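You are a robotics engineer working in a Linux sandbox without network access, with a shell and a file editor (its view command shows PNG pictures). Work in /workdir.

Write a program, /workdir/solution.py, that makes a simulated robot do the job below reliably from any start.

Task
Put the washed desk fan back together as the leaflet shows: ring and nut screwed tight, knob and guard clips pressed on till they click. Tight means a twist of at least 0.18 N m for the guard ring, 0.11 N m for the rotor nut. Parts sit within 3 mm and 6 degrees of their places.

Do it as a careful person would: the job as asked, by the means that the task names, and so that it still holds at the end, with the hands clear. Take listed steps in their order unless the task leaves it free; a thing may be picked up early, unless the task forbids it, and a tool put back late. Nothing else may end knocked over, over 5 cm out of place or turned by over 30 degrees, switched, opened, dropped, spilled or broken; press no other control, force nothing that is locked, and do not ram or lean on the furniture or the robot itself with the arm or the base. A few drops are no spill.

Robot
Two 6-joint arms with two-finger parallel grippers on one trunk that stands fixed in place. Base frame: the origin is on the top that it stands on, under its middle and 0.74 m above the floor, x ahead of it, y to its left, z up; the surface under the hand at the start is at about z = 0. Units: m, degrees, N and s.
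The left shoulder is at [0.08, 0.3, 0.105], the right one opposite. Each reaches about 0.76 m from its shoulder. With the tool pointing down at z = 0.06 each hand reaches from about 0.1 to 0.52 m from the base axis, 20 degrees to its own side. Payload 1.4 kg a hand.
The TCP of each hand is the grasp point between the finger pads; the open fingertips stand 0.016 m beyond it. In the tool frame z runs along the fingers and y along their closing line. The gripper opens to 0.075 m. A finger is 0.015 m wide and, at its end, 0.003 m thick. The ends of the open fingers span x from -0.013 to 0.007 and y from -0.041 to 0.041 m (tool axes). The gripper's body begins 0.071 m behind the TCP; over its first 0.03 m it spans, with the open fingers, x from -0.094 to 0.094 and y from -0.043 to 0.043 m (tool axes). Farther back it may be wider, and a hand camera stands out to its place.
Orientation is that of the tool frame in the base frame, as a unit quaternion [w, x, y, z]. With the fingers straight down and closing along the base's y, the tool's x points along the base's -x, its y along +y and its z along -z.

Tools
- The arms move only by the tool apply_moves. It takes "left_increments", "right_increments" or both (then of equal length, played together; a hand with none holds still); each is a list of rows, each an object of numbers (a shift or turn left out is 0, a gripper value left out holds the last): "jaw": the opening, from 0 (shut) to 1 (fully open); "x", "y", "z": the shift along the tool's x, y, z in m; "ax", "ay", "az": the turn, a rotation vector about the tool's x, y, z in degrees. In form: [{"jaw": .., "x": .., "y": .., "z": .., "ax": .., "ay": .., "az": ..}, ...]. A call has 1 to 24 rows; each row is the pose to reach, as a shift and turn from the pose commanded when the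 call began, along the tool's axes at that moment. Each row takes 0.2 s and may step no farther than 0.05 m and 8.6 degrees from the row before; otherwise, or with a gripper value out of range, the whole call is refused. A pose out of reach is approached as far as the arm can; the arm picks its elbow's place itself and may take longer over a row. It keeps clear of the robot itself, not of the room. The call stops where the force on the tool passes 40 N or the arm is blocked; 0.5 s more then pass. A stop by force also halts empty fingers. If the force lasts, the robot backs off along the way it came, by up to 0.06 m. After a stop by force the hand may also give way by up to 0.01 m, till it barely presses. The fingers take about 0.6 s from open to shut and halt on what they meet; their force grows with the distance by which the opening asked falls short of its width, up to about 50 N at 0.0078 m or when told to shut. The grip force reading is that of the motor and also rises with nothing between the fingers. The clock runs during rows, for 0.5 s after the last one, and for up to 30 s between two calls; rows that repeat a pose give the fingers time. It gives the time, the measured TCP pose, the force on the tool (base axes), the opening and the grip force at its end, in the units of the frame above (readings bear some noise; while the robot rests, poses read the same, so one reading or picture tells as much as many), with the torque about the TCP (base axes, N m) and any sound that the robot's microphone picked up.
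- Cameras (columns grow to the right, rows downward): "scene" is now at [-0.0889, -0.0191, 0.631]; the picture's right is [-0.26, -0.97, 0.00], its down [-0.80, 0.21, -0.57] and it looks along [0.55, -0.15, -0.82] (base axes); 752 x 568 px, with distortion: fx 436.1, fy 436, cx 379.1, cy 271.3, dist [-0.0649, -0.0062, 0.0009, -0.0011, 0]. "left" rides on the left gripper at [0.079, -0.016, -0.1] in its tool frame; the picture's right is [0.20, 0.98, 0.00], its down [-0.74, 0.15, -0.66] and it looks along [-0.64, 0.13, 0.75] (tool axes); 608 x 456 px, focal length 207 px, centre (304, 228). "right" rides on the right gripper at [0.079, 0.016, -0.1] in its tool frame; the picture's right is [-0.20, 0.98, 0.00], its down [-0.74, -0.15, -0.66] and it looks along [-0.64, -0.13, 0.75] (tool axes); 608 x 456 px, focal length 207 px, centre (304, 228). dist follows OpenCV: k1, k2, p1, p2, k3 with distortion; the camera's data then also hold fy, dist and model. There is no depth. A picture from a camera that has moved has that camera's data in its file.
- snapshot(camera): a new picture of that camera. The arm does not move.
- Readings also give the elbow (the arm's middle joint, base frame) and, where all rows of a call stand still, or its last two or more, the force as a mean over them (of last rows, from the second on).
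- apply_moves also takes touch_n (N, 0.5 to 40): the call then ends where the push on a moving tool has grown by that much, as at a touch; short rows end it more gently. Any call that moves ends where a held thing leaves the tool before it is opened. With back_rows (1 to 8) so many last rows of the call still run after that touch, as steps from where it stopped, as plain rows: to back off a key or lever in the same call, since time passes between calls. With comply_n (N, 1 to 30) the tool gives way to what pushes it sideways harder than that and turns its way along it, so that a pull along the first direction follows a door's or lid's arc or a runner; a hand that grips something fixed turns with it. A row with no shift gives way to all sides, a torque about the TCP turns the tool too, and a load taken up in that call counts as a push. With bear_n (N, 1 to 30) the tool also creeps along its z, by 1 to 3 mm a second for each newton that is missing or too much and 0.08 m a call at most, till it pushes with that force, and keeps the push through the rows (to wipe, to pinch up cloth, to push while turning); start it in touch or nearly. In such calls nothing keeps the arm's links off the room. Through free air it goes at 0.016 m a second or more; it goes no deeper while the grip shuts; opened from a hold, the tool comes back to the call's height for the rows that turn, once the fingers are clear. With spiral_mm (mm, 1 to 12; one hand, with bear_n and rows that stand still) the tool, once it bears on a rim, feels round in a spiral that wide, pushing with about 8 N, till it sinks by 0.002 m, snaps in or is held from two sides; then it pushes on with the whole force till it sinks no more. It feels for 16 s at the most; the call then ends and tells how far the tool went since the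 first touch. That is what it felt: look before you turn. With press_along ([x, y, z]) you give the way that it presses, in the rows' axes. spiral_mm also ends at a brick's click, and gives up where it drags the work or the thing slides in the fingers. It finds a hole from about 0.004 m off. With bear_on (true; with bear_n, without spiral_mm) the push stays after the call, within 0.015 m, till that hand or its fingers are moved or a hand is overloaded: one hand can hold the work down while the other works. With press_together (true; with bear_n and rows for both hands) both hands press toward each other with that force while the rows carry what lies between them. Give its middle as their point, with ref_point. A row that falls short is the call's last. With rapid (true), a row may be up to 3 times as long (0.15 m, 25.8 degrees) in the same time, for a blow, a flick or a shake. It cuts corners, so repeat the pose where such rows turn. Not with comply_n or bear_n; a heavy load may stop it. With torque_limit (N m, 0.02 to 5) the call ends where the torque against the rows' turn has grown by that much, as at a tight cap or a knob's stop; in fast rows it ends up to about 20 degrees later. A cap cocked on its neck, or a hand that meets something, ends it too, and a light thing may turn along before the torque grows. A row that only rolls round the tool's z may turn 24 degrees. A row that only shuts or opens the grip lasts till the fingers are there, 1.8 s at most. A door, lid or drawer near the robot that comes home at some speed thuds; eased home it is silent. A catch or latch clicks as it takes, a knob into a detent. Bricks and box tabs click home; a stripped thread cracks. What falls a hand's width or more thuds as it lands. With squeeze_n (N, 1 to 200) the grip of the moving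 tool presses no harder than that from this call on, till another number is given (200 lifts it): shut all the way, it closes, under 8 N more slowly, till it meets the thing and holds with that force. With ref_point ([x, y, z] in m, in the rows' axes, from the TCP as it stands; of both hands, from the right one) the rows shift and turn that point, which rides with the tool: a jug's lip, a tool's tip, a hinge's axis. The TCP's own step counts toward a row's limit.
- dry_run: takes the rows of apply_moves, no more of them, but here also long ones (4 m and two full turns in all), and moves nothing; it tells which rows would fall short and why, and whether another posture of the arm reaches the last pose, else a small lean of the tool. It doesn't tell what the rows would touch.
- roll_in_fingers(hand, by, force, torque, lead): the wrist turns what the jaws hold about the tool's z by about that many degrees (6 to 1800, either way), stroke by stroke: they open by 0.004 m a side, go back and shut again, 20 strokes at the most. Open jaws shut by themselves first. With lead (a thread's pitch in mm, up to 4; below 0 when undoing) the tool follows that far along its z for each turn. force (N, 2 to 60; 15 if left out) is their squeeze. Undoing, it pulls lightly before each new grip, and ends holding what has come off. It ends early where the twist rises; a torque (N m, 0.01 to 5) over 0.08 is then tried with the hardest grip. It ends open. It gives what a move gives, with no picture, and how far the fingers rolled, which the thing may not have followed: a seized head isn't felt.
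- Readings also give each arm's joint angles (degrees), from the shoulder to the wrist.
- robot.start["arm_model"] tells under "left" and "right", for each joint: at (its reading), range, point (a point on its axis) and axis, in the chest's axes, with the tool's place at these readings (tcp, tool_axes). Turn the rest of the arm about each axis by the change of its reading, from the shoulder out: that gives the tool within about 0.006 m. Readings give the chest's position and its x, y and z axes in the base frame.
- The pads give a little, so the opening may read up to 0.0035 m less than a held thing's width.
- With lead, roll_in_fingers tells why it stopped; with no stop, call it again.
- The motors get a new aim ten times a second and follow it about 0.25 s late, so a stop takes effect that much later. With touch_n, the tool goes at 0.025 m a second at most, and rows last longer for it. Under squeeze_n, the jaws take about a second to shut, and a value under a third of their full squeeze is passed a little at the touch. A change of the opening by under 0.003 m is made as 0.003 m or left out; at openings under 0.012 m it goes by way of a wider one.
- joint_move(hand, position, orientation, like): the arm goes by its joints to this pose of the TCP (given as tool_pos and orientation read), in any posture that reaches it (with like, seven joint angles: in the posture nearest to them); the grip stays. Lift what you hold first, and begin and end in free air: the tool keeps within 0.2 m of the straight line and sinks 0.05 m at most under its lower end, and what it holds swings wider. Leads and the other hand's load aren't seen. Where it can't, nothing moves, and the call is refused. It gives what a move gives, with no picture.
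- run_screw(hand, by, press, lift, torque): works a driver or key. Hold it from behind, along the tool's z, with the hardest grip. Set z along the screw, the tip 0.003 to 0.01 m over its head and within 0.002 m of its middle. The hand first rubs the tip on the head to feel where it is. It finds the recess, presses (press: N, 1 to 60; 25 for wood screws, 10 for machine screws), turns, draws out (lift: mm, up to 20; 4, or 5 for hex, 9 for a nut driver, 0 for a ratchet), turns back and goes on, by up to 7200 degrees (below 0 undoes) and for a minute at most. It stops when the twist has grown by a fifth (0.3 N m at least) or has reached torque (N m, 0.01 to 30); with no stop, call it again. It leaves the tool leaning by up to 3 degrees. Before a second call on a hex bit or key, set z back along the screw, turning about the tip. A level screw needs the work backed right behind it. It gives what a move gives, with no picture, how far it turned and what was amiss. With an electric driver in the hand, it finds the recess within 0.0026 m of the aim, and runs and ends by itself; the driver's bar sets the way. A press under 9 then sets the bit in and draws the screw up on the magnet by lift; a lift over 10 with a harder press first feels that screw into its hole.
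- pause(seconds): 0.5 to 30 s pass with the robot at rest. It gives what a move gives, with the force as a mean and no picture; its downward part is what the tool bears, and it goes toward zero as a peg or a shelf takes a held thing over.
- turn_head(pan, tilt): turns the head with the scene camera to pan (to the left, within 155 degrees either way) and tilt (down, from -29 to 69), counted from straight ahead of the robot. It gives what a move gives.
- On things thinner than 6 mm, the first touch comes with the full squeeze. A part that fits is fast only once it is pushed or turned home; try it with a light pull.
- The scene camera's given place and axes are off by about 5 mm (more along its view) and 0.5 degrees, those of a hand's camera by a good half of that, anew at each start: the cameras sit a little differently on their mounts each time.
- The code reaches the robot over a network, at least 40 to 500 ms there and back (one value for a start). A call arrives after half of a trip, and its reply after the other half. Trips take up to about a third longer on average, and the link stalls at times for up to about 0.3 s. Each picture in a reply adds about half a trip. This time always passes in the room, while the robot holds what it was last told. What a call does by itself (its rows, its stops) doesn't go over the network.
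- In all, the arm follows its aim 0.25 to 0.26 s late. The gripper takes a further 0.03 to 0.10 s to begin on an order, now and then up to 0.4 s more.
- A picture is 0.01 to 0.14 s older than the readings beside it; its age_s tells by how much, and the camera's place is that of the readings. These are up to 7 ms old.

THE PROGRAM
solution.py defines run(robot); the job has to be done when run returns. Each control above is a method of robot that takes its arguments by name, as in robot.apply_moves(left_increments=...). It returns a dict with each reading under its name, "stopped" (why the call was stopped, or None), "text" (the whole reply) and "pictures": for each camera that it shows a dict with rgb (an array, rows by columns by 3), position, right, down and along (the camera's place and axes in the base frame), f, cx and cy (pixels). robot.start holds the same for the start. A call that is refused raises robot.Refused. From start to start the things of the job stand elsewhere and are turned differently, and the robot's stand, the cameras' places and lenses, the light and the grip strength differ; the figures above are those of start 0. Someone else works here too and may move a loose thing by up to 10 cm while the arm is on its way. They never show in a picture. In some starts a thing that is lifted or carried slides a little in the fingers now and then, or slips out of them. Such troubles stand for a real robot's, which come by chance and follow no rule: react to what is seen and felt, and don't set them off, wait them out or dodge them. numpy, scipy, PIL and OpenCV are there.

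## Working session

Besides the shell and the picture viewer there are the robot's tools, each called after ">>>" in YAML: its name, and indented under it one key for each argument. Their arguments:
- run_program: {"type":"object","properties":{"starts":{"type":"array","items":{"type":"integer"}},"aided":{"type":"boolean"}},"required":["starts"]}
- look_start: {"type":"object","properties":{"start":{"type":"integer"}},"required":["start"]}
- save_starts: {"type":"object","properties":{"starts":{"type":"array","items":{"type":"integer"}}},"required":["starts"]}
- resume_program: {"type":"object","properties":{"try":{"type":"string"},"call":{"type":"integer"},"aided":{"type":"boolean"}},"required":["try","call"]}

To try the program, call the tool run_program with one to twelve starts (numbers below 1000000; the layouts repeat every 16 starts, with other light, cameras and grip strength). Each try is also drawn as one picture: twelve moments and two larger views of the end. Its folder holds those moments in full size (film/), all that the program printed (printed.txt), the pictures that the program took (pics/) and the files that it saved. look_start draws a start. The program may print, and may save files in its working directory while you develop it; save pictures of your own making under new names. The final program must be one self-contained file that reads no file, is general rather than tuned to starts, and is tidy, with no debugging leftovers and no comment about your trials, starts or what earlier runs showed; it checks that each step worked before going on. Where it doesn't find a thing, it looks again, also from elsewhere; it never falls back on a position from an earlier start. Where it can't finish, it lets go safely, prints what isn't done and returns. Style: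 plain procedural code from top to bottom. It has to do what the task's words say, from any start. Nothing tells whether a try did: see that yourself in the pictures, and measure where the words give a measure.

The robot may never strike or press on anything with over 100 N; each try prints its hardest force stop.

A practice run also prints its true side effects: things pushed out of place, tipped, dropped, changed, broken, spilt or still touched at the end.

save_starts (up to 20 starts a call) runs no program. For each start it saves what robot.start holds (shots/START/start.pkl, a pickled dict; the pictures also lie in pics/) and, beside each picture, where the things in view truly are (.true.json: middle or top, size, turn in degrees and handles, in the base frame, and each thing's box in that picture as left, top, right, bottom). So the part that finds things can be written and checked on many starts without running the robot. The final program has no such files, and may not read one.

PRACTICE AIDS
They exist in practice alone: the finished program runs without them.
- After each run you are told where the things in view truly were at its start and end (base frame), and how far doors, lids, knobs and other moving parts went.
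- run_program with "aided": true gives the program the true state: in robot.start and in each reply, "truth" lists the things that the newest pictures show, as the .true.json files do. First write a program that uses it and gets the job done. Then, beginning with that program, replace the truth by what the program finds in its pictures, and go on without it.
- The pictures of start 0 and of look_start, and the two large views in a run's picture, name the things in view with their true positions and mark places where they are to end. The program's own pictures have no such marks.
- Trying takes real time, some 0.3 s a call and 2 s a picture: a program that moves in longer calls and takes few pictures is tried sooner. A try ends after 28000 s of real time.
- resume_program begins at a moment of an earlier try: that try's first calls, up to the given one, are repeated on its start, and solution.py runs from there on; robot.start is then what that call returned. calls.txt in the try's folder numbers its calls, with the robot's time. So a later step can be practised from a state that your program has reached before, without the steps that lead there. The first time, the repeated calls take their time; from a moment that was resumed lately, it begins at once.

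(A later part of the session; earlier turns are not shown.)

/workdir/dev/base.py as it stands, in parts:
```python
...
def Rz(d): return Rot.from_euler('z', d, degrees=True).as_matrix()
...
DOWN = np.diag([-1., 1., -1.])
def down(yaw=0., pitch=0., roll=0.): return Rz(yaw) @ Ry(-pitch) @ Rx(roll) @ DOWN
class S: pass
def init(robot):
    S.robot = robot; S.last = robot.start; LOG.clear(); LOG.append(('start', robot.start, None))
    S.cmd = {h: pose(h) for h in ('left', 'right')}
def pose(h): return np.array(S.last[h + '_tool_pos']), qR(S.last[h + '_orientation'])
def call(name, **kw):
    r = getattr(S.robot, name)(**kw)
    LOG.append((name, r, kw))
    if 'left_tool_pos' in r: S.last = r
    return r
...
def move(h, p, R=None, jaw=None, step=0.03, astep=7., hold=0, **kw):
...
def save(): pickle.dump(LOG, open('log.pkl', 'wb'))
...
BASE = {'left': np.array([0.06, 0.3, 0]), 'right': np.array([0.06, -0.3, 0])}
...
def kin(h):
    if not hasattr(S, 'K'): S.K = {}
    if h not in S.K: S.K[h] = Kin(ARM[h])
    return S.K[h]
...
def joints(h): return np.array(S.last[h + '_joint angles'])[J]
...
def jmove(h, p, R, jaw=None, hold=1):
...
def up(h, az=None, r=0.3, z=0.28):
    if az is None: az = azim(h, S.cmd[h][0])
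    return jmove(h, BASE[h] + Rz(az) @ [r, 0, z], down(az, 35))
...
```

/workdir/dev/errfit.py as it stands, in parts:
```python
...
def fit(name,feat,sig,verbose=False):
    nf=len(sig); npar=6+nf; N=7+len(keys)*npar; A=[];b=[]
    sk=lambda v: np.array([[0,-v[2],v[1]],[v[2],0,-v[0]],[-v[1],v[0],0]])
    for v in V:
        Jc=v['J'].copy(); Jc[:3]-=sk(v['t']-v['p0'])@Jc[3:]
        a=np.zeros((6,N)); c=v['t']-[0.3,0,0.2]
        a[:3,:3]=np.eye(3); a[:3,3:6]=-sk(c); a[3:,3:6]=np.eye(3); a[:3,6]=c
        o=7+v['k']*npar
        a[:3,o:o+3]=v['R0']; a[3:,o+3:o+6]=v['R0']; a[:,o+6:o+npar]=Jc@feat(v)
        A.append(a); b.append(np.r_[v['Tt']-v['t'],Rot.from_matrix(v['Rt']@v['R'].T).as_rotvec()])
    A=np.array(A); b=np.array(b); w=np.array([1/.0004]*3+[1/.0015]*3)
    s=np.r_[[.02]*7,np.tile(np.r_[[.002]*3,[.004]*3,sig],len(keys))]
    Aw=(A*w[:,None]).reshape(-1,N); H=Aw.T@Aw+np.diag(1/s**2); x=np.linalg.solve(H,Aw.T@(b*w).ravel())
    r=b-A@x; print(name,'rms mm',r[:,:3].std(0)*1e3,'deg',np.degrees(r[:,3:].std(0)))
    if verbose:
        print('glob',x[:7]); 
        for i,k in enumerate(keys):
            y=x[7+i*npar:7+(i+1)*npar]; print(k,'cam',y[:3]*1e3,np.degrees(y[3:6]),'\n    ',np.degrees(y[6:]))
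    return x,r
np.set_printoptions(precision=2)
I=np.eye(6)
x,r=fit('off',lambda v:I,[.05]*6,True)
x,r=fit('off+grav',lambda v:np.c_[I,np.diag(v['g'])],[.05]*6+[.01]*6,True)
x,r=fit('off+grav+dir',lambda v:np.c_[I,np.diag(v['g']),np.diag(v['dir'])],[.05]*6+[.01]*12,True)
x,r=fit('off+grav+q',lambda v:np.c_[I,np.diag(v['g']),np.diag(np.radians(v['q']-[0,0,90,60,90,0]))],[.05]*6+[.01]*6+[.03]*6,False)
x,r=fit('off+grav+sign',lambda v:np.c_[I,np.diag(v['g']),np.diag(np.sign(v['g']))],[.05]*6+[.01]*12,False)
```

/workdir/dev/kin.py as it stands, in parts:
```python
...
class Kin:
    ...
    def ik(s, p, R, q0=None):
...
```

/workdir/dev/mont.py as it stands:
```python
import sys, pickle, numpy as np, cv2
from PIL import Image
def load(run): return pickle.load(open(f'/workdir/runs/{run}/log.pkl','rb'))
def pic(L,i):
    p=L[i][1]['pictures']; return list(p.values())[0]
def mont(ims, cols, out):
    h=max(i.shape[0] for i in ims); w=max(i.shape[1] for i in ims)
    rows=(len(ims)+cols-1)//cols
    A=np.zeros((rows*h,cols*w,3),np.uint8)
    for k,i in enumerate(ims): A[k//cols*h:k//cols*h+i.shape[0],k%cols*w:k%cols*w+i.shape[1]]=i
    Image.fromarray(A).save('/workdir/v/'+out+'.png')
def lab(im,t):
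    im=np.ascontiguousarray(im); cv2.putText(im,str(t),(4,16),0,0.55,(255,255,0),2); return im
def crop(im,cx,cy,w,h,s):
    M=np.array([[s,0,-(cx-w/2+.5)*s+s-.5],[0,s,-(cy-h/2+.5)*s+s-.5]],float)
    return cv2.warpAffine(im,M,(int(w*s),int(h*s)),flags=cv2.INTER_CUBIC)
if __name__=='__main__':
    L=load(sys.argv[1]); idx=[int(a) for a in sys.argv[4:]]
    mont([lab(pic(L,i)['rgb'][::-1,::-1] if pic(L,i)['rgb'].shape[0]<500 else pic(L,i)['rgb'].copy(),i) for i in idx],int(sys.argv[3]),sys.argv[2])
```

```bash
cd /workdir/dev && cat > lag.py <<'EOF'
from sfm import *
from errfit_g import grav
np.set_printoptions(precision=2)
for run in sys.argv[1:]:
    L=load(run); S.last=L[0][1]
    for h in ('left','right'):
        k=kin(h); S.last=L[0][1]; p,R=pose(h); qprev=joints(h); D=[];E=[];G=[]
        for n,r,kw in L[1:]:
            if n=='apply_moves' and h+'_increments' in kw:
                w=kw[h+'_increments'][-1]; w2=kw[h+'_increments'][-2] if len(kw[h+'_increments'])>1 else None
                p=p+R@[w['x'],w['y'],w['z']]; R=R@Rot.from_rotvec([w['ax'],w['ay'],w['az']],degrees=True).as_matrix()
                S.last=r; q=joints(h); qc,m=k.ik(p,R,q)
                if w==w2: D.append(q-qprev); E.append(qc-q); G.append(grav(k,q))
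                qprev=q
        D=np.array(D);E=np.array(E);G=np.array(G)
        print(run,h)
        for j in range(6):
            ok=np.abs(D[:,j])>3; A=np.c_[np.ones(len(D)),np.sign(D[:,j]),G[:,j]-G[:,j].mean(),np.sign(D[:,j])*(np.abs(G[:,j])-np.abs(G[:,j]).mean())][ok]
            x=np.linalg.solve(A.T@A+1e-3*np.eye(4),A.T@E[ok,j]); print('  j',j+1,x,'res %.2f'%(E[ok,j]-A@x).std(),'G %.2f'%G[:,j].mean())
EOF
cat > errfit_g.py <<'EOF'
import numpy as np
def grav(k,q):
    p,R,P,A=k.fk(q,True)
    ms=[(1.2,(P[1]+P[2])/2,1),(0.9,(P[2]+P[3])/2,2),(0.45,P[4],3),(0.4,P[5],4),(0.6,p+R@[-0.035,0,-0.095],5)]
    return np.array([sum(m*A[j]@np.cross(c-P[j],[0,0,-9.8]) for m,c,l in ms if l>=j) for j in range(6)])
EOF
python3 lag.py 005_start3 005_start19
python3 - <<'EOF'
import re
s=open('errfit.py').read()
s=s[:s.index("np.set_printoptions(precision=2)")]
s=s.replace("npar=6+nf","npar=12+nf").replace("a[:,o+6:o+npar]=Jc@feat(v)","a[:3,o+6:o+9]=np.eye(3); a[:3,o+9:o+12]=-sk(v['t']-BASE[v['h']]); a[3:,o+9:o+12]=np.eye(3); a[:,o+12:o+npar]=Jc@feat(v)")
s=s.replace("[.004]*3,sig]","[.004]*3,BS,sig]").replace("[[.02]*7,","[[.02]*5,.002,.02,").replace("'\\n    ',np.degrees(y[6:])","'base',y[6:9]*1e3,np.degrees(y[9:12]),'\\n    ',np.degrees(y[12:])").replace("print('glob',x[:7])","print('glob',x[:3]*1e3,np.degrees(x[3:6]),x[6]*100)")
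s+='''
np.set_printoptions(precision=2)
I=np.eye(6)
BS=[.01]*3+[1e-5]*3
x,r=fit('off+grav+dir',lambda v:np.c_[I,np.diag(v['g']),np.diag(v['dir'])],[.05]*6+[.01]*12,True)
BS=[.01]*3+[.02,.02,1e-5]
x,r=fit('off+grav+dir',lambda v:np.c_[I,np.diag(v['g']),np.diag(v['dir'])],[.05]*6+[.01]*12,True)
'''
exec(s)
EOF
```

```text
005_start3 left
  j 1 [0.04 0.1  0.   0.  ] res 0.41 G 0.00
  j 2 [-0.01  0.37 -0.02  0.08] res 0.34 G 4.26
  j 3 [-0.16  0.41 -0.17  0.33] res 0.57 G 5.10
  j 4 [0.05 0.36 0.06 0.28] res 0.39 G 0.95
  j 5 [-0.    0.36  0.83  1.94] res 0.22 G -0.02
  j 6 [0.02 0.15 3.22 3.39] res 0.39 G -0.00
005_start3 right
  j 1 [0.05 0.24 0.   0.  ] res 0.43 G 0.00
  j 2 [-0.02  0.33  0.02  0.1 ] res 0.38 G 4.22
  j 3 [-0.32  0.4  -0.09  1.23] res 0.59 G 5.09
  j 4 [ 0.13  0.44 -0.05  0.62] res 0.38 G 0.94
  j 5 [ 0.04  0.39  0.52 -0.27] res 0.30 G -0.01
  j 6 [ 0.1   0.41 -6.06 -8.54] res 0.37 G 0.00
005_start19 left
  j 1 [-0.06  0.13  0.    0.  ] res 0.16 G 0.00
  j 2 [-0.1   0.31  0.02  0.07] res 0.18 G 4.27
  j 3 [-0.08  0.42 -0.38  0.41] res 0.28 G 5.10
  j 4 [-0.04  0.39 -0.17  0.1 ] res 0.18 G 0.95
  j 5 [-0.07  0.37  0.66  1.35] res 0.15 G -0.02
  j 6 [-0.12  0.2  -1.75  1.58] res 0.17 G -0.00
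005_start19 right
  j 1 [-0.13  0.03  0.    0.  ] res 0.33 G 0.00
  j 2 [ 0.05  0.48 -0.01  0.04] res 0.32 G 4.22
  j 3 [-0.26  0.52 -0.24  0.73] res 0.47 G 5.08
  j 4 [0.11 0.39 0.01 0.07] res 0.35 G 0.94
  j 5 [-0.13  0.11 -2.07 -1.  ] res 0.25 G -0.01
  j 6 [-0.01  0.25 -4.56  1.53] res 0.27 G 0.00
off+grav+dir rms mm [0.22 0.31 0.4 ] deg [0.07 0.08 0.06]
glob [ 0.7  -7.62 -0.65] [-0.26 -0.68 -0.03] 0.6594067855446304
('005_start19', 'left') cam [ 0.22 -0.4  -5.53] [-0.17  0.07  0.02] base [ 7.07 -0.87  0.71] [-0. -0.  0.] 
     [-0.38  0.13  0.46  2.   -0.27 -0.39  0.    0.03  0.03  0.11  0.48 -0.09 -0.12 -0.01  0.01 -0.03 -0.08 -0.03]
('005_start19', 'right') cam [-0.22  2.18 -2.55] [-0.37 -0.14 -0.03] base [-8.12  0.1   0.49] [0. 0. 0.] 
     [ 0.88  0.21 -0.36 -2.02  2.6   5.57  0.    0.04  0.07  0.07  0.91 -0.01 -0.1  -0.01 -0.01 -0.05 -0.06 -0.03]
('005_start3', 'left') cam [-1.68  2.88 -3.2 ] [-0.15  0.12 -0.07] base [ 8.32 -0.24 -0.79] [-0. -0.  0.] 
     [-0.33  0.1   0.19  2.24 -0.23 -0.35  0.    0.03  0.05  0.04  0.67 -0.06 -0.11 -0.02  0.01 -0.03 -0.06 -0.03]
('005_start3', 'right') cam [0.7  1.55 0.63] [ 0.   -0.13  0.  ] base [-6.96 -0.48  0.03] [0. 0. 0.] 
     [ 0.87  0.23 -0.53 -1.97  2.62  5.21  0.    0.04  0.08  0.08  0.82 -0.03 -0.07 -0.   -0.   -0.04 -0.04 -0.03]
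('005_start35', 'left') cam [-5.75  1.39  0.69] [-0.04 -0.15 -0.01] base [ 7.32 -0.48 -1.4 ] [-0. -0.  0.] 
     [-0.37  0.12 -0.02  2.32 -0.18 -0.64  0.    0.03  0.09 -0.14  0.37 -0.13 -0.12 -0.01  0.02 -0.03 -0.07 -0.04]
('005_start35', 'right') cam [-6.01  1.    3.18] [-0.01  0.05 -0.01] base [-7.45  0.07  0.78] [0. 0. 0.] 
     [ 0.9   0.13 -0.32 -2.19  2.62  5.41  0.    0.04  0.07  0.16  0.87 -0.07 -0.08 -0.02 -0.01 -0.03 -0.05 -0.04]
off+grav+dir rms mm [0.21 0.29 0.33] deg [0.04 0.04 0.06]
glob [ 0.98 -7.64 -0.67] [-0.32 -0.63 -0.03] 0.564555971925246
('005_start19', 'left') cam [ 0.23 -0.67 -5.58] [-0.14  0.04  0.03] base [ 7.37 -1.91  0.54] [-0.21 -0.19  0.  ] 
     [-0.35  0.18  0.47  1.96 -0.05 -0.5   0.    0.05  0.02  0.23  0.7  -0.04 -0.13 -0.02  0.01 -0.01 -0.08 -0.03]
('005_start19', 'right') cam [ 0.    2.39 -2.35] [-0.33 -0.19 -0.03] base [-8.95  1.06  1.04] [0.24 0.09 0.  ] 
     [ 0.93  0.08 -0.2  -2.24  2.75  5.48  0.    0.05  0.06  0.17  0.89 -0.04 -0.08 -0.03 -0.03 -0.02 -0.05 -0.03]
('005_start3', 'left') cam [-1.7   2.66 -3.28] [-0.13  0.1  -0.07] base [ 8.84 -1.11 -1.17] [-0.18 -0.22  0.  ] 
     [-0.29  0.17  0.09  2.29 -0.04 -0.44  0.    0.05  0.05  0.12  0.92  0.01 -0.12 -0.02  0.01 -0.02 -0.06 -0.03]
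('005_start3', 'right') cam [0.9  1.71 0.79] [ 0.03 -0.17 -0.  ] base [-7.61  0.32  0.41] [0.21 0.05 0.  ] 
     [ 0.91  0.13 -0.44 -2.15  2.74  5.13  0.    0.05  0.09  0.14  0.8  -0.06 -0.06 -0.01 -0.01 -0.02 -0.04 -0.03]
('005_start35', 'left') cam [-5.75  1.19  0.62] [-0.02 -0.15 -0.  ] base [ 8.34 -1.47 -1.96] [-0.21 -0.31  0.  ] 
     [-0.33  0.21 -0.12  2.4   0.01 -0.73  0.    0.05  0.09 -0.06  0.71 -0.04 -0.13 -0.02  0.02 -0.03 -0.07 -0.04]
('005_start35', 'right') cam [-5.77  1.18  3.44] [ 0.04  0.04 -0.02] base [-7.75  1.2   0.98] [ 0.27 -0.03  0.  ] 
     [ 0.95  0.07 -0.31 -2.29  2.77  5.32  0.    0.06  0.08  0.21  0.91 -0.1  -0.07 -0.03 -0.02 -0.02 -0.06 -0.04]
```

```bash
cd /workdir/dev && cat > lag.py <<'EOF'
from sfm import *
from errfit_g import grav
from scipy.optimize import least_squares
np.set_printoptions(precision=2)
for run in sys.argv[1:]:
    L=load(run); S.last=L[0][1]
    for h in ('left','right'):
        k=kin(h); S.last=L[0][1]; p0,R0=pose(h); q0=joints(h); qprev=q0; rec=[]
        p=np.zeros(3); R=np.eye(3)
        for n,r,kw in L[1:]:
            if n=='apply_moves' and h+'_increments' in kw:
                w=kw[h+'_increments'][-1]; w2=kw[h+'_increments'][-2] if len(kw[h+'_increments'])>1 else None
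                p=p+R@[w['x'],w['y'],w['z']]; R=R@Rot.from_rotvec([w['ax'],w['ay'],w['az']],degrees=True).as_matrix()
                S.last=r; q=joints(h)
                if w==w2: rec.append((p,R,q,q-qprev,grav(k,q),k.jac(q)))
                qprev=q
        D=np.array([a[3] for a in rec]); G=np.array([a[4] for a in rec])
        def E(x):
            P=p0+x[:3]; Q=R0@rod(x[3:6]); out=[]
            for p,R,q,d,g,(pm,Rm,Jm) in rec:
                out.append(np.degrees(np.linalg.solve(Jm,np.r_[P+Q@p-pm,Rot.from_matrix(Q@R@Rm.T).as_rotvec()])))
            return np.array(out)
        def res(x): return np.r_[((E(x)-np.sign(D)*x[6:12]-G*x[12:18])*(np.abs(D)>3)).ravel(),x[12:18]*.05]
        x=least_squares(res,np.zeros(18),loss='soft_l1',f_scale=.1).x
        P=p0+x[:3]; Q=R0@rod(x[3:6])
        print(run,h,'cmd0',P*1e3,Rot.from_matrix(Q@DOWN.T).as_rotvec(degrees=True),'q0 lag',k.ik(P,Q,q0)[0]-q0,'\n lag',x[6:12],'sag',x[12:18],'res',res(x)[:-6].reshape(-1,6).std(0))
        if h=='right' and run.endswith('3'): print(np.c_[E(x)[:,:4],np.round(D[:,:4])][:16])
EOF
python3 lag.py 005_start3 005_start19 005_start35
```

```text
005_start3 left cmd0 [399.36 295.19 119.47] [-0.48  0.45 -0.  ] q0 lag [ 0.01  0.18 -0.47  0.24 -0.08  0.01] 
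 lag [0.17 0.3  0.42 0.44 0.36 0.18] sag [ 0.    0.03 -0.07  0.11 -0.29  0.53] res [0.39 0.36 0.51 0.37 0.21 0.37]
005_start3 right cmd0 [ 396.68 -296.96  121.02] [0.36 2.   0.86] q0 lag [-0.    0.22  0.01 -0.04 -0.06  0.04] 
 lag [0.16 0.4  0.36 0.39 0.37 0.35] sag [-0.    0.04 -0.03 -0.02  1.01 -1.36] res [0.42 0.39 0.66 0.37 0.25 0.35]
[[ -0.21   0.39  -0.89   0.26   0.   -34.     7.    -9.  ]
 [ -0.15   0.63  -0.35  -0.29  -3.     0.    -4.    -1.  ]
 [  0.33   0.04  -0.02   0.41   6.    -6.     8.     1.  ]
 [ -0.22   0.74  -0.63  -0.26 -10.    16.   -10.    -8.  ]
 [ -0.56  -0.41  -0.07   0.87  28.    -8.    -0.     8.  ]
 [ -0.44   0.12  -0.04   0.88 -41.   -11.    12.     1.  ]
 [  0.25  -0.55   1.1   -0.83  13.   -10.    10.    -8.  ]
 [ -0.02   0.66  -0.88   0.19  -7.    35.   -26.    -2.  ]
 [  0.29  -0.71   0.2    1.03  50.   -25.    23.     2.  ]
 [ -0.44   0.17  -0.09   0.3  -41.    10.   -11.     8.  ]
 [ -0.08   1.75  -2.4    0.81  46.    29.   -38.     1.  ]
 [ -0.18  -0.59   0.47   0.2   -8.    -8.    18.     4.  ]
 [ -0.01   0.86  -0.61  -0.45 -17.     4.    -5.   -11.  ]
 [  0.07  -0.22  -0.31   0.51  25.    -7.     4.    16.  ]
 [  0.23   0.    -0.08   0.41 -53.    -1.     4.     1.  ]
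 [ -0.43   0.39   0.43  -0.62  38.    11.   -19.    -4.  ]]
005_start19 left cmd0 [398.18 295.72 118.35] [-0.31  0.68  0.03] q0 lag [-0.   -0.   -0.06  0.14  0.09  0.03] 
 lag [0.11 0.29 0.39 0.42 0.33 0.2 ] sag [ 0.    0.01 -0.03  0.06 -0.15  0.16] res [0.15 0.2  0.28 0.18 0.13 0.17]
005_start19 right cmd0 [ 396.03 -297.21  120.99] [0.32 1.85 0.78] q0 lag [-0.03 -0.09  0.45 -0.31 -0.02  0.09] 
 lag [0.03 0.5  0.52 0.45 0.19 0.28] sag [ 0.   -0.01  0.04 -0.17 -0.94 -1.24] res [0.28 0.3  0.52 0.32 0.21 0.23]
005_start35 left cmd0 [397.99 295.97 117.35] [-0.29  0.71  0.03] q0 lag [-0.03 -0.02  0.21 -0.07  0.11  0.01] 
 lag [0.15 0.46 0.5  0.46 0.27 0.23] sag [-0.   -0.01  0.02 -0.04 -0.82 -0.37] res [0.2  0.34 0.44 0.27 0.17 0.18]
005_start35 right cmd0 [ 396.63 -296.83  123.14] [0.43 1.83 0.84] q0 lag [-0.01  0.08 -0.3   0.25 -0.13  0.04] 
 lag [0.11 0.36 0.38 0.43 0.32 0.33] sag [-0.    0.03 -0.09  0.26 -0.4  -0.92] res [0.27 0.24 0.42 0.26 0.24 0.19]
```

```bash
cd /workdir && cat > solution.py <<'EOF'
import sys
sys.path.insert(0, '/workdir/dev')
from base import *
np.set_printoptions(precision=2, suppress=True, linewidth=170)
def rep(h, tag):
    p, R = pose(h); P, Q = S.cmd[h]; q = kin(h).ik(p, R, joints(h))[0]; qc = kin(h).ik(P, Q, q)[0]
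    print('%-8s t%.1f' % (tag, S.last['clock']), 'pos', (p - S.ref) * 1e3, 'err', (P - p) * 1e3, 'lag', qc - q, 'F', S.last[h + '_ft_force'])
def run(robot):
    init(robot)
    h = 'right'
    up(h)
    p = BASE[h] + Rz(15) @ [0.45, 0, 0.18]; R = down(15, 30); S.ref = p
    jmove(h, p, R, hold=0); rep(h, 'jm')
    for i in range(3): call('pause', seconds=0.5); rep(h, 'pause')
    call('pause', seconds=5); rep(h, 'pause')
    for ax in (2, 1, 0):
        for d in (1, 2, 3, 4, 5, 6, 7, 6, 5, 4, 3, 2, 1, 0, -1, -2, -3):
            move(h, p + np.eye(3)[ax] * d * 1e-3, R); rep(h, 'ax%d %d' % (ax, d))
        move(h, p, R)
    r = call('joint_move', hand=h, position=list(p + [0, -0.1, 0.02]), orientation=list(np.roll(Rot.from_matrix(R).as_quat(), 1))); S.cmd[h] = (p + [0, -0.1, 0.02], R); rep(h, 'joint')
    call('pause', seconds=1); rep(h, 'pause')
    print(r['text'])
    save()
EOF
```

```text
(no output)
```

>>> run_program:
  starts: [3]

```text
start 3: the program ran to its end; ended at 60 s after 62 calls; force stops 0; side effects: none; picture: runs/006_start3/film.png
truly, at the start (base frame, m): desk fan body middle [0.422, -0.052, 0.084], turned -90.0 degrees; rear guard middle [0.376, 0.378, 0.036], turned -179.0 degrees; fan rotor middle [0.304, -0.279, 0.02], turned -55.0 degrees; front guard middle [0.447, -0.432, 0.029], turned -90.0 degrees; speed knob middle [0.245, 0.217, 0.013], turned -8.0 degrees; guard ring middle [0.475, 0.165, 0.011], turned -90.0 degrees; rotor nut middle [0.407, 0.185, 0.015], turned -52.0 degrees; guard clip middle [0.202, 0.264, 0.007], turned 85.0 degrees; guard clip middle [0.329, 0.165, 0.013], turned 155.0 degrees; guard clip middle [0.464, -0.311, 0.013], turned 121.0 degrees; guard clip middle [0.327, -0.431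, 0.013], turned -129.0 degrees; left fan tray middle [0.385, 0.275, 0.006], turned -90.0 degrees; right fan tray middle [0.385, -0.365, 0.006], turned -90.0 degrees; daisy t-shirt middle [0.332, 0.587, 0.044], its own corners (two of the hem, then the upper outer ends) [[0.34, 0.493, 0.003], [0.314, 0.597, 0.002], [0.461, 0.506, 0.012], [0.273, 0.518, 0.001]], the middle of its top edge [0.364, 0.697, 0.005], 12% lying open; desk fan leaflet middle [0.647, -0.045, 0.133], turned -90.0 degrees
truly, at the end (base frame, m): desk fan body middle [0.422, -0.052, 0.084], turned -90.0 degrees; rear guard middle [0.376, 0.378, 0.036], turned -179.0 degrees; fan rotor middle [0.304, -0.279, 0.02], turned -55.0 degrees; front guard middle [0.447, -0.432, 0.029], turned -90.0 degrees; speed knob middle [0.245, 0.217, 0.013], turned -8.0 degrees; guard ring middle [0.475, 0.165, 0.011], turned -90.0 degrees; rotor nut middle [0.407, 0.185, 0.015], turned -52.0 degrees; guard clip middle [0.202, 0.264, 0.007], turned 85.0 degrees; guard clip middle [0.329, 0.165, 0.013], turned 155.0 degrees; guard clip middle [0.464, -0.311, 0.013], turned 121.0 degrees; guard clip middle [0.327, -0.431, 0.013], turned -129.0 degrees; left fan tray middle [0.385, 0.275, 0.006], turned -90.0 degrees; right fan tray middle [0.385, -0.365, 0.006], turned -90.0 degrees; desk fan leaflet middle [0.647, -0.045, 0.133], turned -90.0 degrees; daisy t-shirt middle [0.332, 0.587, 0.044], its own corners (two of the hem, then the upper outer ends) [[0.34, 0.493, 0.003], [0.314, 0.597, 0.002], [0.461, 0.506, 0.012], [0.273, 0.518, 0.001]], the middle of its top edge [0.364, 0.697, 0.005], 12% lying open
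 [-5.1, -1.1, -2.9]
ax0 6    t47.5 pos [5.43 0.43 1.2 ] err [ 0.57 -0.43 -1.2 ] lag [-0.15  0.75 -1.02  0.87 -0.3  -0.3 ] F [-4.1, -1.4, -2.2]
ax0 7    t48.3 pos [5.63 0.13 1.3 ] err [ 1.37 -0.13 -1.3 ] lag [-0.14  0.98 -1.32  0.95 -0.29 -0.29] F [-3.6, -1.3, -2.6]
ax0 6    t49.1 pos [5.63 0.03 1.4 ] err [ 0.37 -0.03 -1.4 ] lag [-0.09  0.72 -0.91  0.81 -0.27 -0.25] F [-2.2, 0.4, -0.4]
ax0 5    t50.0 pos [5.53 0.03 1.4 ] err [-0.53 -0.03 -1.4 ] lag [-0.06  0.48 -0.57  0.7  -0.25 -0.22] F [-0.4, 0.9, 1.0]
ax0 4    t50.8 pos [5.33 0.13 1.4 ] err [-1.33 -0.13 -1.4 ] lag [-0.04  0.26 -0.26  0.6  -0.24 -0.21] F [0.7, 0.4, 0.6]
ax0 3    t51.6 pos [5.13 0.63 1.2 ] err [-2.13 -0.63 -1.2 ] lag [-0.08  0.07 -0.03  0.6  -0.23 -0.12] F [1.4, 0.7, 2.1]
ax0 2    t52.4 pos [ 3.83 -0.07 -1.2 ] err [-1.83  0.07  1.2 ] lag [ 0.02 -0.07 -0.28  0.62 -0.14 -0.06] F [6.7, 2.9, 4.3]
ax0 1    t53.2 pos [ 3.43  0.33 -2.1 ] err [-2.43 -0.33  2.1 ] lag [ 0.   -0.48  0.19  0.32 -0.12 -0.1 ] F [2.7, 1.3, 1.5]
ax0 0    t54.0 pos [ 1.53  0.43 -4.  ] err [-1.53 -0.43  4.  ] lag [-0.02 -0.51 -0.1   0.31 -0.06 -0.02] F [4.9, 1.0, 2.9]
ax0 -1   t54.9 pos [-0.07  0.13 -3.7 ] err [-0.93 -0.13  3.7 ] lag [ 0.   -0.52  0.02  0.05 -0.04 -0.02] F [4.4, 1.4, 1.3]
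ax0 -2   t55.7 pos [-1.17  0.03 -5.2 ] err [-0.83 -0.03  5.2 ] lag [-0.03 -0.53 -0.27  0.23 -0.15 -0.02] F [4.6, 1.3, 2.2]
ax0 -3   t56.5 pos [-1.27 -0.07 -5.  ] err [-1.73  0.07  5.  ] lag [ 0.02 -0.77  0.11  0.09 -0.13  0.02] F [3.8, 1.6, 1.3]
joint    t58.3 pos [   2.53 -101.47   10.5 ] err [-2.53  1.47  9.5 ] lag [ 0.04 -0.88 -0.73  0.78 -0.52 -0.41] F [0.6, -0.5, -1.8]
pause    t59.9 pos [   2.63 -101.77   10.6 ] err [-2.63  1.77  9.4 ] lag [ 0.13 -0.8  -0.86  0.91 -0.36 -0.36] F [0.5, -0.2, -1.7]
clock: 58.3
left_tool_pos: [0.3986, 0.2955, 0.1183]
left_orientation: [-0.005, 0.0, 1.0, -0.003]
left_ft_force: [-0.5, -0.9, -0.5]
left_wrist_torque: [0.01, 0.0, -0.01]
left_finger_gap: 0.075
left_grip_force: 0.1
left_joint angles: [0.5, 25.3, 0.0, 75.1, 80.1, 89.6, 0.5]
left_elbow: [0.193, 0.299, 0.3439]
right_tool_pos: [0.4972, -0.285, 0.1905]
right_orientation: [0.249, -0.121, 0.96, 0.031]
right_ft_force: [0.6, -0.5, -1.8]
right_wrist_torque: [-0.02, -0.06, -0.07]
right_finger_gap: 0.075
right_grip_force: 0.0
right_joint angles: [0.7, 22.1, 0.0, 64.9, 64.5, 83.3, -12.1]
right_elbow: [0.179, -0.2991, 0.3501]
chest position: [-0.0001, -0.0, 0.1049]
chest axes: [[1.0, 0.0, 0.0], [0.0, 1.0, 0.0], [0.0, 0.0, 1.0]]
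head pan, tilt: [-0.1, 51.8]
```

```bash
cd /workdir && head -62 runs/006_start3/printed.txt
```

```text
jm       t4.0 pos [-6.17 -0.27 -2.4 ] err [6.17 0.27 2.4 ] lag [-0.17  1.52 -2.64  0.94 -0.04 -0.17] F [0.5, -0.2, 0.4]
pause    t5.1 pos [-5.97 -0.27 -2.6 ] err [5.97 0.27 2.6 ] lag [-0.16  1.48 -2.63  0.97 -0.04 -0.17] F [-3.1, -0.9, -0.9]
pause    t6.2 pos [-5.97 -0.17 -2.6 ] err [5.97 0.17 2.6 ] lag [-0.18  1.47 -2.62  0.97 -0.04 -0.18] F [-3.5, -0.6, -2.0]
pause    t7.3 pos [-5.97 -0.17 -2.6 ] err [5.97 0.17 2.6 ] lag [-0.18  1.47 -2.62  0.97 -0.04 -0.18] F [-2.2, -1.3, -2.4]
pause    t12.9 pos [-5.77  0.03 -2.4 ] err [ 5.77 -0.03  2.4 ] lag [-0.2   1.4  -2.47  0.89 -0.05 -0.2 ] F [-3.3, -2.1, -1.6]
ax2 1    t13.8 pos [-3.97  0.53 -0.3 ] err [ 3.97 -0.53  1.3 ] lag [-0.22  1.26 -2.14  1.06 -0.11 -0.19] F [-4.5, -0.1, -2.5]
ax2 2    t14.6 pos [-1.67  0.23  1.3 ] err [ 1.67 -0.23  0.7 ] lag [-0.11  1.04 -1.82  1.28 -0.13 -0.19] F [-3.9, -1.3, -1.6]
ax2 3    t15.4 pos [-1.77  0.73  3.1 ] err [ 1.77 -0.73 -0.1 ] lag [-0.18  1.02 -1.61  1.13 -0.16 -0.24] F [-4.4, -1.1, -4.1]
ax2 4    t16.2 pos [-1.17  0.73  6.  ] err [ 1.17 -0.73 -2.  ] lag [-0.17  0.86 -0.98  0.76 -0.17 -0.22] F [-4.7, -1.5, -2.8]
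ax2 5    t17.0 pos [-1.07  0.33  6.  ] err [ 1.07 -0.33 -1.  ] lag [-0.1   0.78 -1.06  0.79 -0.15 -0.3 ] F [-5.7, -0.9, -3.8]
ax2 6    t17.9 pos [-0.97  0.13  7.1 ] err [ 0.97 -0.13 -1.1 ] lag [-0.07  0.8  -1.06  0.8  -0.1  -0.15] F [-6.0, -2.6, -3.6]
ax2 7    t18.7 pos [-0.67 -0.17  8.5 ] err [ 0.67  0.17 -1.5 ] lag [-0.02  0.68 -0.8   0.63 -0.11 -0.22] F [-4.9, -1.2, -4.2]
ax2 6    t19.5 pos [-0.67  0.33  8.3 ] err [ 0.67 -0.33 -2.3 ] lag [-0.09  0.58 -0.47  0.4  -0.14 -0.28] F [-1.7, -0.3, -0.6]
ax2 5    t20.3 pos [-0.67  0.33  8.3 ] err [ 0.67 -0.33 -3.3 ] lag [-0.09  0.54 -0.17  0.17 -0.11 -0.16] F [-3.8, -1.2, -1.4]
ax2 4    t21.1 pos [-0.77  0.63  8.3 ] err [ 0.77 -0.63 -4.3 ] lag [-0.13  0.47  0.16 -0.09 -0.13 -0.2 ] F [2.1, 0.5, 2.1]
ax2 3    t21.9 pos [-0.77  0.53  8.2 ] err [ 0.77 -0.53 -5.2 ] lag [-0.12  0.41  0.46 -0.33 -0.13 -0.19] F [-1.1, -0.2, 1.4]
ax2 2    t22.8 pos [-0.77 -0.07  6.5 ] err [ 0.77  0.07 -4.5 ] lag [-0.03  0.35  0.42 -0.37 -0.1  -0.24] F [-0.3, 0.2, 1.2]
ax2 1    t23.6 pos [-1.07  0.73  4.6 ] err [ 1.07 -0.73 -3.6 ] lag [-0.14  0.31  0.31 -0.33 -0.11 -0.23] F [1.6, 0.0, 1.5]
ax2 0    t24.4 pos [-1.07  0.73  4.6 ] err [ 1.07 -0.73 -4.6 ] lag [-0.14  0.24  0.64 -0.59 -0.11 -0.23] F [1.5, 0.4, 1.7]
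ax2 -1   t25.2 pos [-0.57  0.53  1.6 ] err [ 0.57 -0.53 -2.6 ] lag [-0.09  0.14  0.35 -0.31 -0.07 -0.19] F [2.3, 0.4, 1.8]
ax2 -2   t26.0 pos [-0.57  0.83  0.6 ] err [ 0.57 -0.83 -2.6 ] lag [-0.13  0.12  0.37 -0.32 -0.09 -0.22] F [4.0, 1.5, 3.0]
ax2 -3   t26.8 pos [-0.57  0.63 -1.7 ] err [ 0.57 -0.63 -1.3 ] lag [-0.1   0.06  0.2  -0.22 -0.06 -0.21] F [1.6, 0.4, 0.8]
ax1 1    t28.5 pos [-0.27  1.23  0.3 ] err [ 0.27 -0.23 -0.3 ] lag [-0.05  0.36 -0.55  0.47 -0.06 -0.15] F [-1.4, -1.0, -0.1]
ax1 2    t29.3 pos [-0.17  1.13  0.3 ] err [ 0.17  0.87 -0.3 ] lag [ 0.11  0.42 -0.62  0.49  0.01 -0.01] F [-2.9, 0.2, -1.5]
ax1 3    t30.1 pos [-0.37  1.53  0.3 ] err [ 0.37  1.47 -0.3 ] lag [ 0.18  0.51 -0.75  0.53  0.08  0.16] F [0.5, -0.2, -0.8]
ax1 4    t30.9 pos [-0.57  2.53  0.4 ] err [ 0.57  1.47 -0.4 ] lag [ 0.17  0.55 -0.78  0.52  0.1   0.26] F [-4.0, -1.3, -2.7]
ax1 5    t31.8 pos [-0.97  3.53  0.4 ] err [ 0.97  1.47 -0.4 ] lag [ 0.21  0.66 -0.95  0.58  0.26  0.37] F [-2.1, -0.6, -0.9]
ax1 6    t32.8 pos [-1.17  5.23  0.4 ] err [ 1.17  0.77 -0.4 ] lag [ 0.1   0.67 -0.96  0.58  0.21  0.28] F [-2.2, -0.9, -0.7]
ax1 7    t33.6 pos [-1.17  5.23  0.4 ] err [ 1.17  1.77 -0.4 ] lag [ 0.24  0.74 -1.06  0.62  0.27  0.4 ] F [-1.7, -0.9, -0.9]
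ax1 6    t34.4 pos [-1.07  5.03  0.3 ] err [ 1.07  0.97 -0.3 ] lag [ 0.13  0.66 -0.97  0.61  0.22  0.31] F [-2.4, -0.5, -1.2]
ax1 5    t35.2 pos [-0.37  4.93  0.8 ] err [ 0.37  0.07 -0.8 ] lag [ 0.03  0.51 -0.68  0.57  0.16  0.23] F [-4.6, -1.2, -2.7]
ax1 4    t36.0 pos [0.03 3.43 0.7 ] err [-0.03  0.57 -0.7 ] lag [ 0.11  0.46 -0.63  0.58  0.14  0.08] F [-4.3, -0.3, -2.4]
ax1 3    t36.9 pos [0.03 3.43 0.8 ] err [-0.03 -0.43 -0.8 ] lag [-0.07  0.36 -0.46  0.5  -0.06 -0.05] F [-0.4, 0.8, 0.4]
ax1 2    t37.7 pos [0.03 3.43 0.7 ] err [-0.03 -1.43 -0.7 ] lag [-0.21  0.3  -0.4   0.49 -0.13 -0.17] F [-1.0, -0.3, 0.3]
ax1 1    t38.5 pos [0.03 3.43 0.7 ] err [-0.03 -2.43 -0.7 ] lag [-0.34  0.23 -0.3   0.46 -0.2  -0.29] F [-1.0, -0.2, -0.9]
ax1 0    t39.3 pos [0.33 2.23 0.9 ] err [-0.33 -2.23 -0.9 ] lag [-0.3   0.16 -0.15  0.39 -0.21 -0.36] F [-0.4, 0.4, -0.4]
ax1 -1   t40.1 pos [0.33 0.93 0.9 ] err [-0.33 -1.93 -0.9 ] lag [-0.26  0.19 -0.19  0.41 -0.22 -0.44] F [1.6, 0.5, 1.0]
ax1 -2   t41.0 pos [ 0.63 -0.27  0.8 ] err [-0.63 -1.73 -0.8 ] lag [-0.27  0.12 -0.11  0.38 -0.33 -0.42] F [0.2, 0.9, -0.3]
ax1 -3   t41.8 pos [ 0.73 -0.97  0.8 ] err [-0.73 -2.03 -0.8 ] lag [-0.31  0.07 -0.05  0.36 -0.35 -0.45] F [1.1, 0.2, 2.2]
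ax0 1    t43.4 pos [0.73 0.13 0.7 ] err [ 0.27 -0.13 -0.7 ] lag [-0.09  0.46 -0.62  0.55 -0.21 -0.15] F [-4.7, -0.8, -1.6]
ax0 2    t44.2 pos [0.73 0.13 0.8 ] err [ 1.27 -0.13 -0.8 ] lag [-0.12  0.71 -0.95  0.63 -0.23 -0.18] F [-3.7, -1.0, -1.6]
ax0 3    t45.0 pos [2.03 0.03 1.6 ] err [ 0.97 -0.03 -1.6 ] lag [-0.1   0.71 -0.82  0.6  -0.23 -0.16] F [-3.6, -1.4, -2.5]
ax0 4    t45.9 pos [3.73 0.33 2.  ] err [ 0.27 -0.33 -2.  ] lag [-0.13  0.62 -0.63  0.62 -0.29 -0.28] F [-4.2, -1.2, -2.9]
ax0 5    t46.7 pos [4.23 0.43 2.3 ] err [ 0.77 -0.43 -2.3 ] lag [-0.16  0.89 -1.    0.85 -0.32 -0.3 ] F [-5.1, -1.1, -2.9]
ax0 6    t47.5 pos [5.43 0.43 1.2 ] err [ 0.57 -0.43 -1.2 ] lag [-0.15  0.75 -1.02  0.87 -0.3  -0.3 ] F [-4.1, -1.4, -2.2]
ax0 7    t48.3 pos [5.63 0.13 1.3 ] err [ 1.37 -0.13 -1.3 ] lag [-0.14  0.98 -1.32  0.95 -0.29 -0.29] F [-3.6, -1.3, -2.6]
ax0 6    t49.1 pos [5.63 0.03 1.4 ] err [ 0.37 -0.03 -1.4 ] lag [-0.09  0.72 -0.91  0.81 -0.27 -0.25] F [-2.2, 0.4, -0.4]
ax0 5    t50.0 pos [5.53 0.03 1.4 ] err [-0.53 -0.03 -1.4 ] lag [-0.06  0.48 -0.57  0.7  -0.25 -0.22] F [-0.4, 0.9, 1.0]
ax0 4    t50.8 pos [5.33 0.13 1.4 ] err [-1.33 -0.13 -1.4 ] lag [-0.04  0.26 -0.26  0.6  -0.24 -0.21] F [0.7, 0.4, 0.6]
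ax0 3    t51.6 pos [5.13 0.63 1.2 ] err [-2.13 -0.63 -1.2 ] lag [-0.08  0.07 -0.03  0.6  -0.23 -0.12] F [1.4, 0.7, 2.1]
ax0 2    t52.4 pos [ 3.83 -0.07 -1.2 ] err [-1.83  0.07  1.2 ] lag [ 0.02 -0.07 -0.28  0.62 -0.14 -0.06] F [6.7, 2.9, 4.3]
ax0 1    t53.2 pos [ 3.43  0.33 -2.1 ] err [-2.43 -0.33  2.1 ] lag [ 0.   -0.48  0.19  0.32 -0.12 -0.1 ] F [2.7, 1.3, 1.5]
ax0 0    t54.0 pos [ 1.53  0.43 -4.  ] err [-1.53 -0.43  4.  ] lag [-0.02 -0.51 -0.1   0.31 -0.06 -0.02] F [4.9, 1.0, 2.9]
ax0 -1   t54.9 pos [-0.07  0.13 -3.7 ] err [-0.93 -0.13  3.7 ] lag [ 0.   -0.52  0.02  0.05 -0.04 -0.02] F [4.4, 1.4, 1.3]
ax0 -2   t55.7 pos [-1.17  0.03 -5.2 ] err [-0.83 -0.03  5.2 ] lag [-0.03 -0.53 -0.27  0.23 -0.15 -0.02] F [4.6, 1.3, 2.2]
ax0 -3   t56.5 pos [-1.27 -0.07 -5.  ] err [-1.73  0.07  5.  ] lag [ 0.02 -0.77  0.11  0.09 -0.13  0.02] F [3.8, 1.6, 1.3]
joint    t58.3 pos [   2.53 -101.47   10.5 ] err [-2.53  1.47  9.5 ] lag [ 0.04 -0.88 -0.73  0.78 -0.52 -0.41] F [0.6, -0.5, -1.8]
pause    t59.9 pos [   2.63 -101.77   10.6 ] err [-2.63  1.77  9.4 ] lag [ 0.13 -0.8  -0.86  0.91 -0.36 -0.36] F [0.5, -0.2, -1.7]
clock: 58.3
left_tool_pos: [0.3986, 0.2955, 0.1183]
left_orientation: [-0.005, 0.0, 1.0, -0.003]
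left_ft_force: [-0.5, -0.9, -0.5]
```

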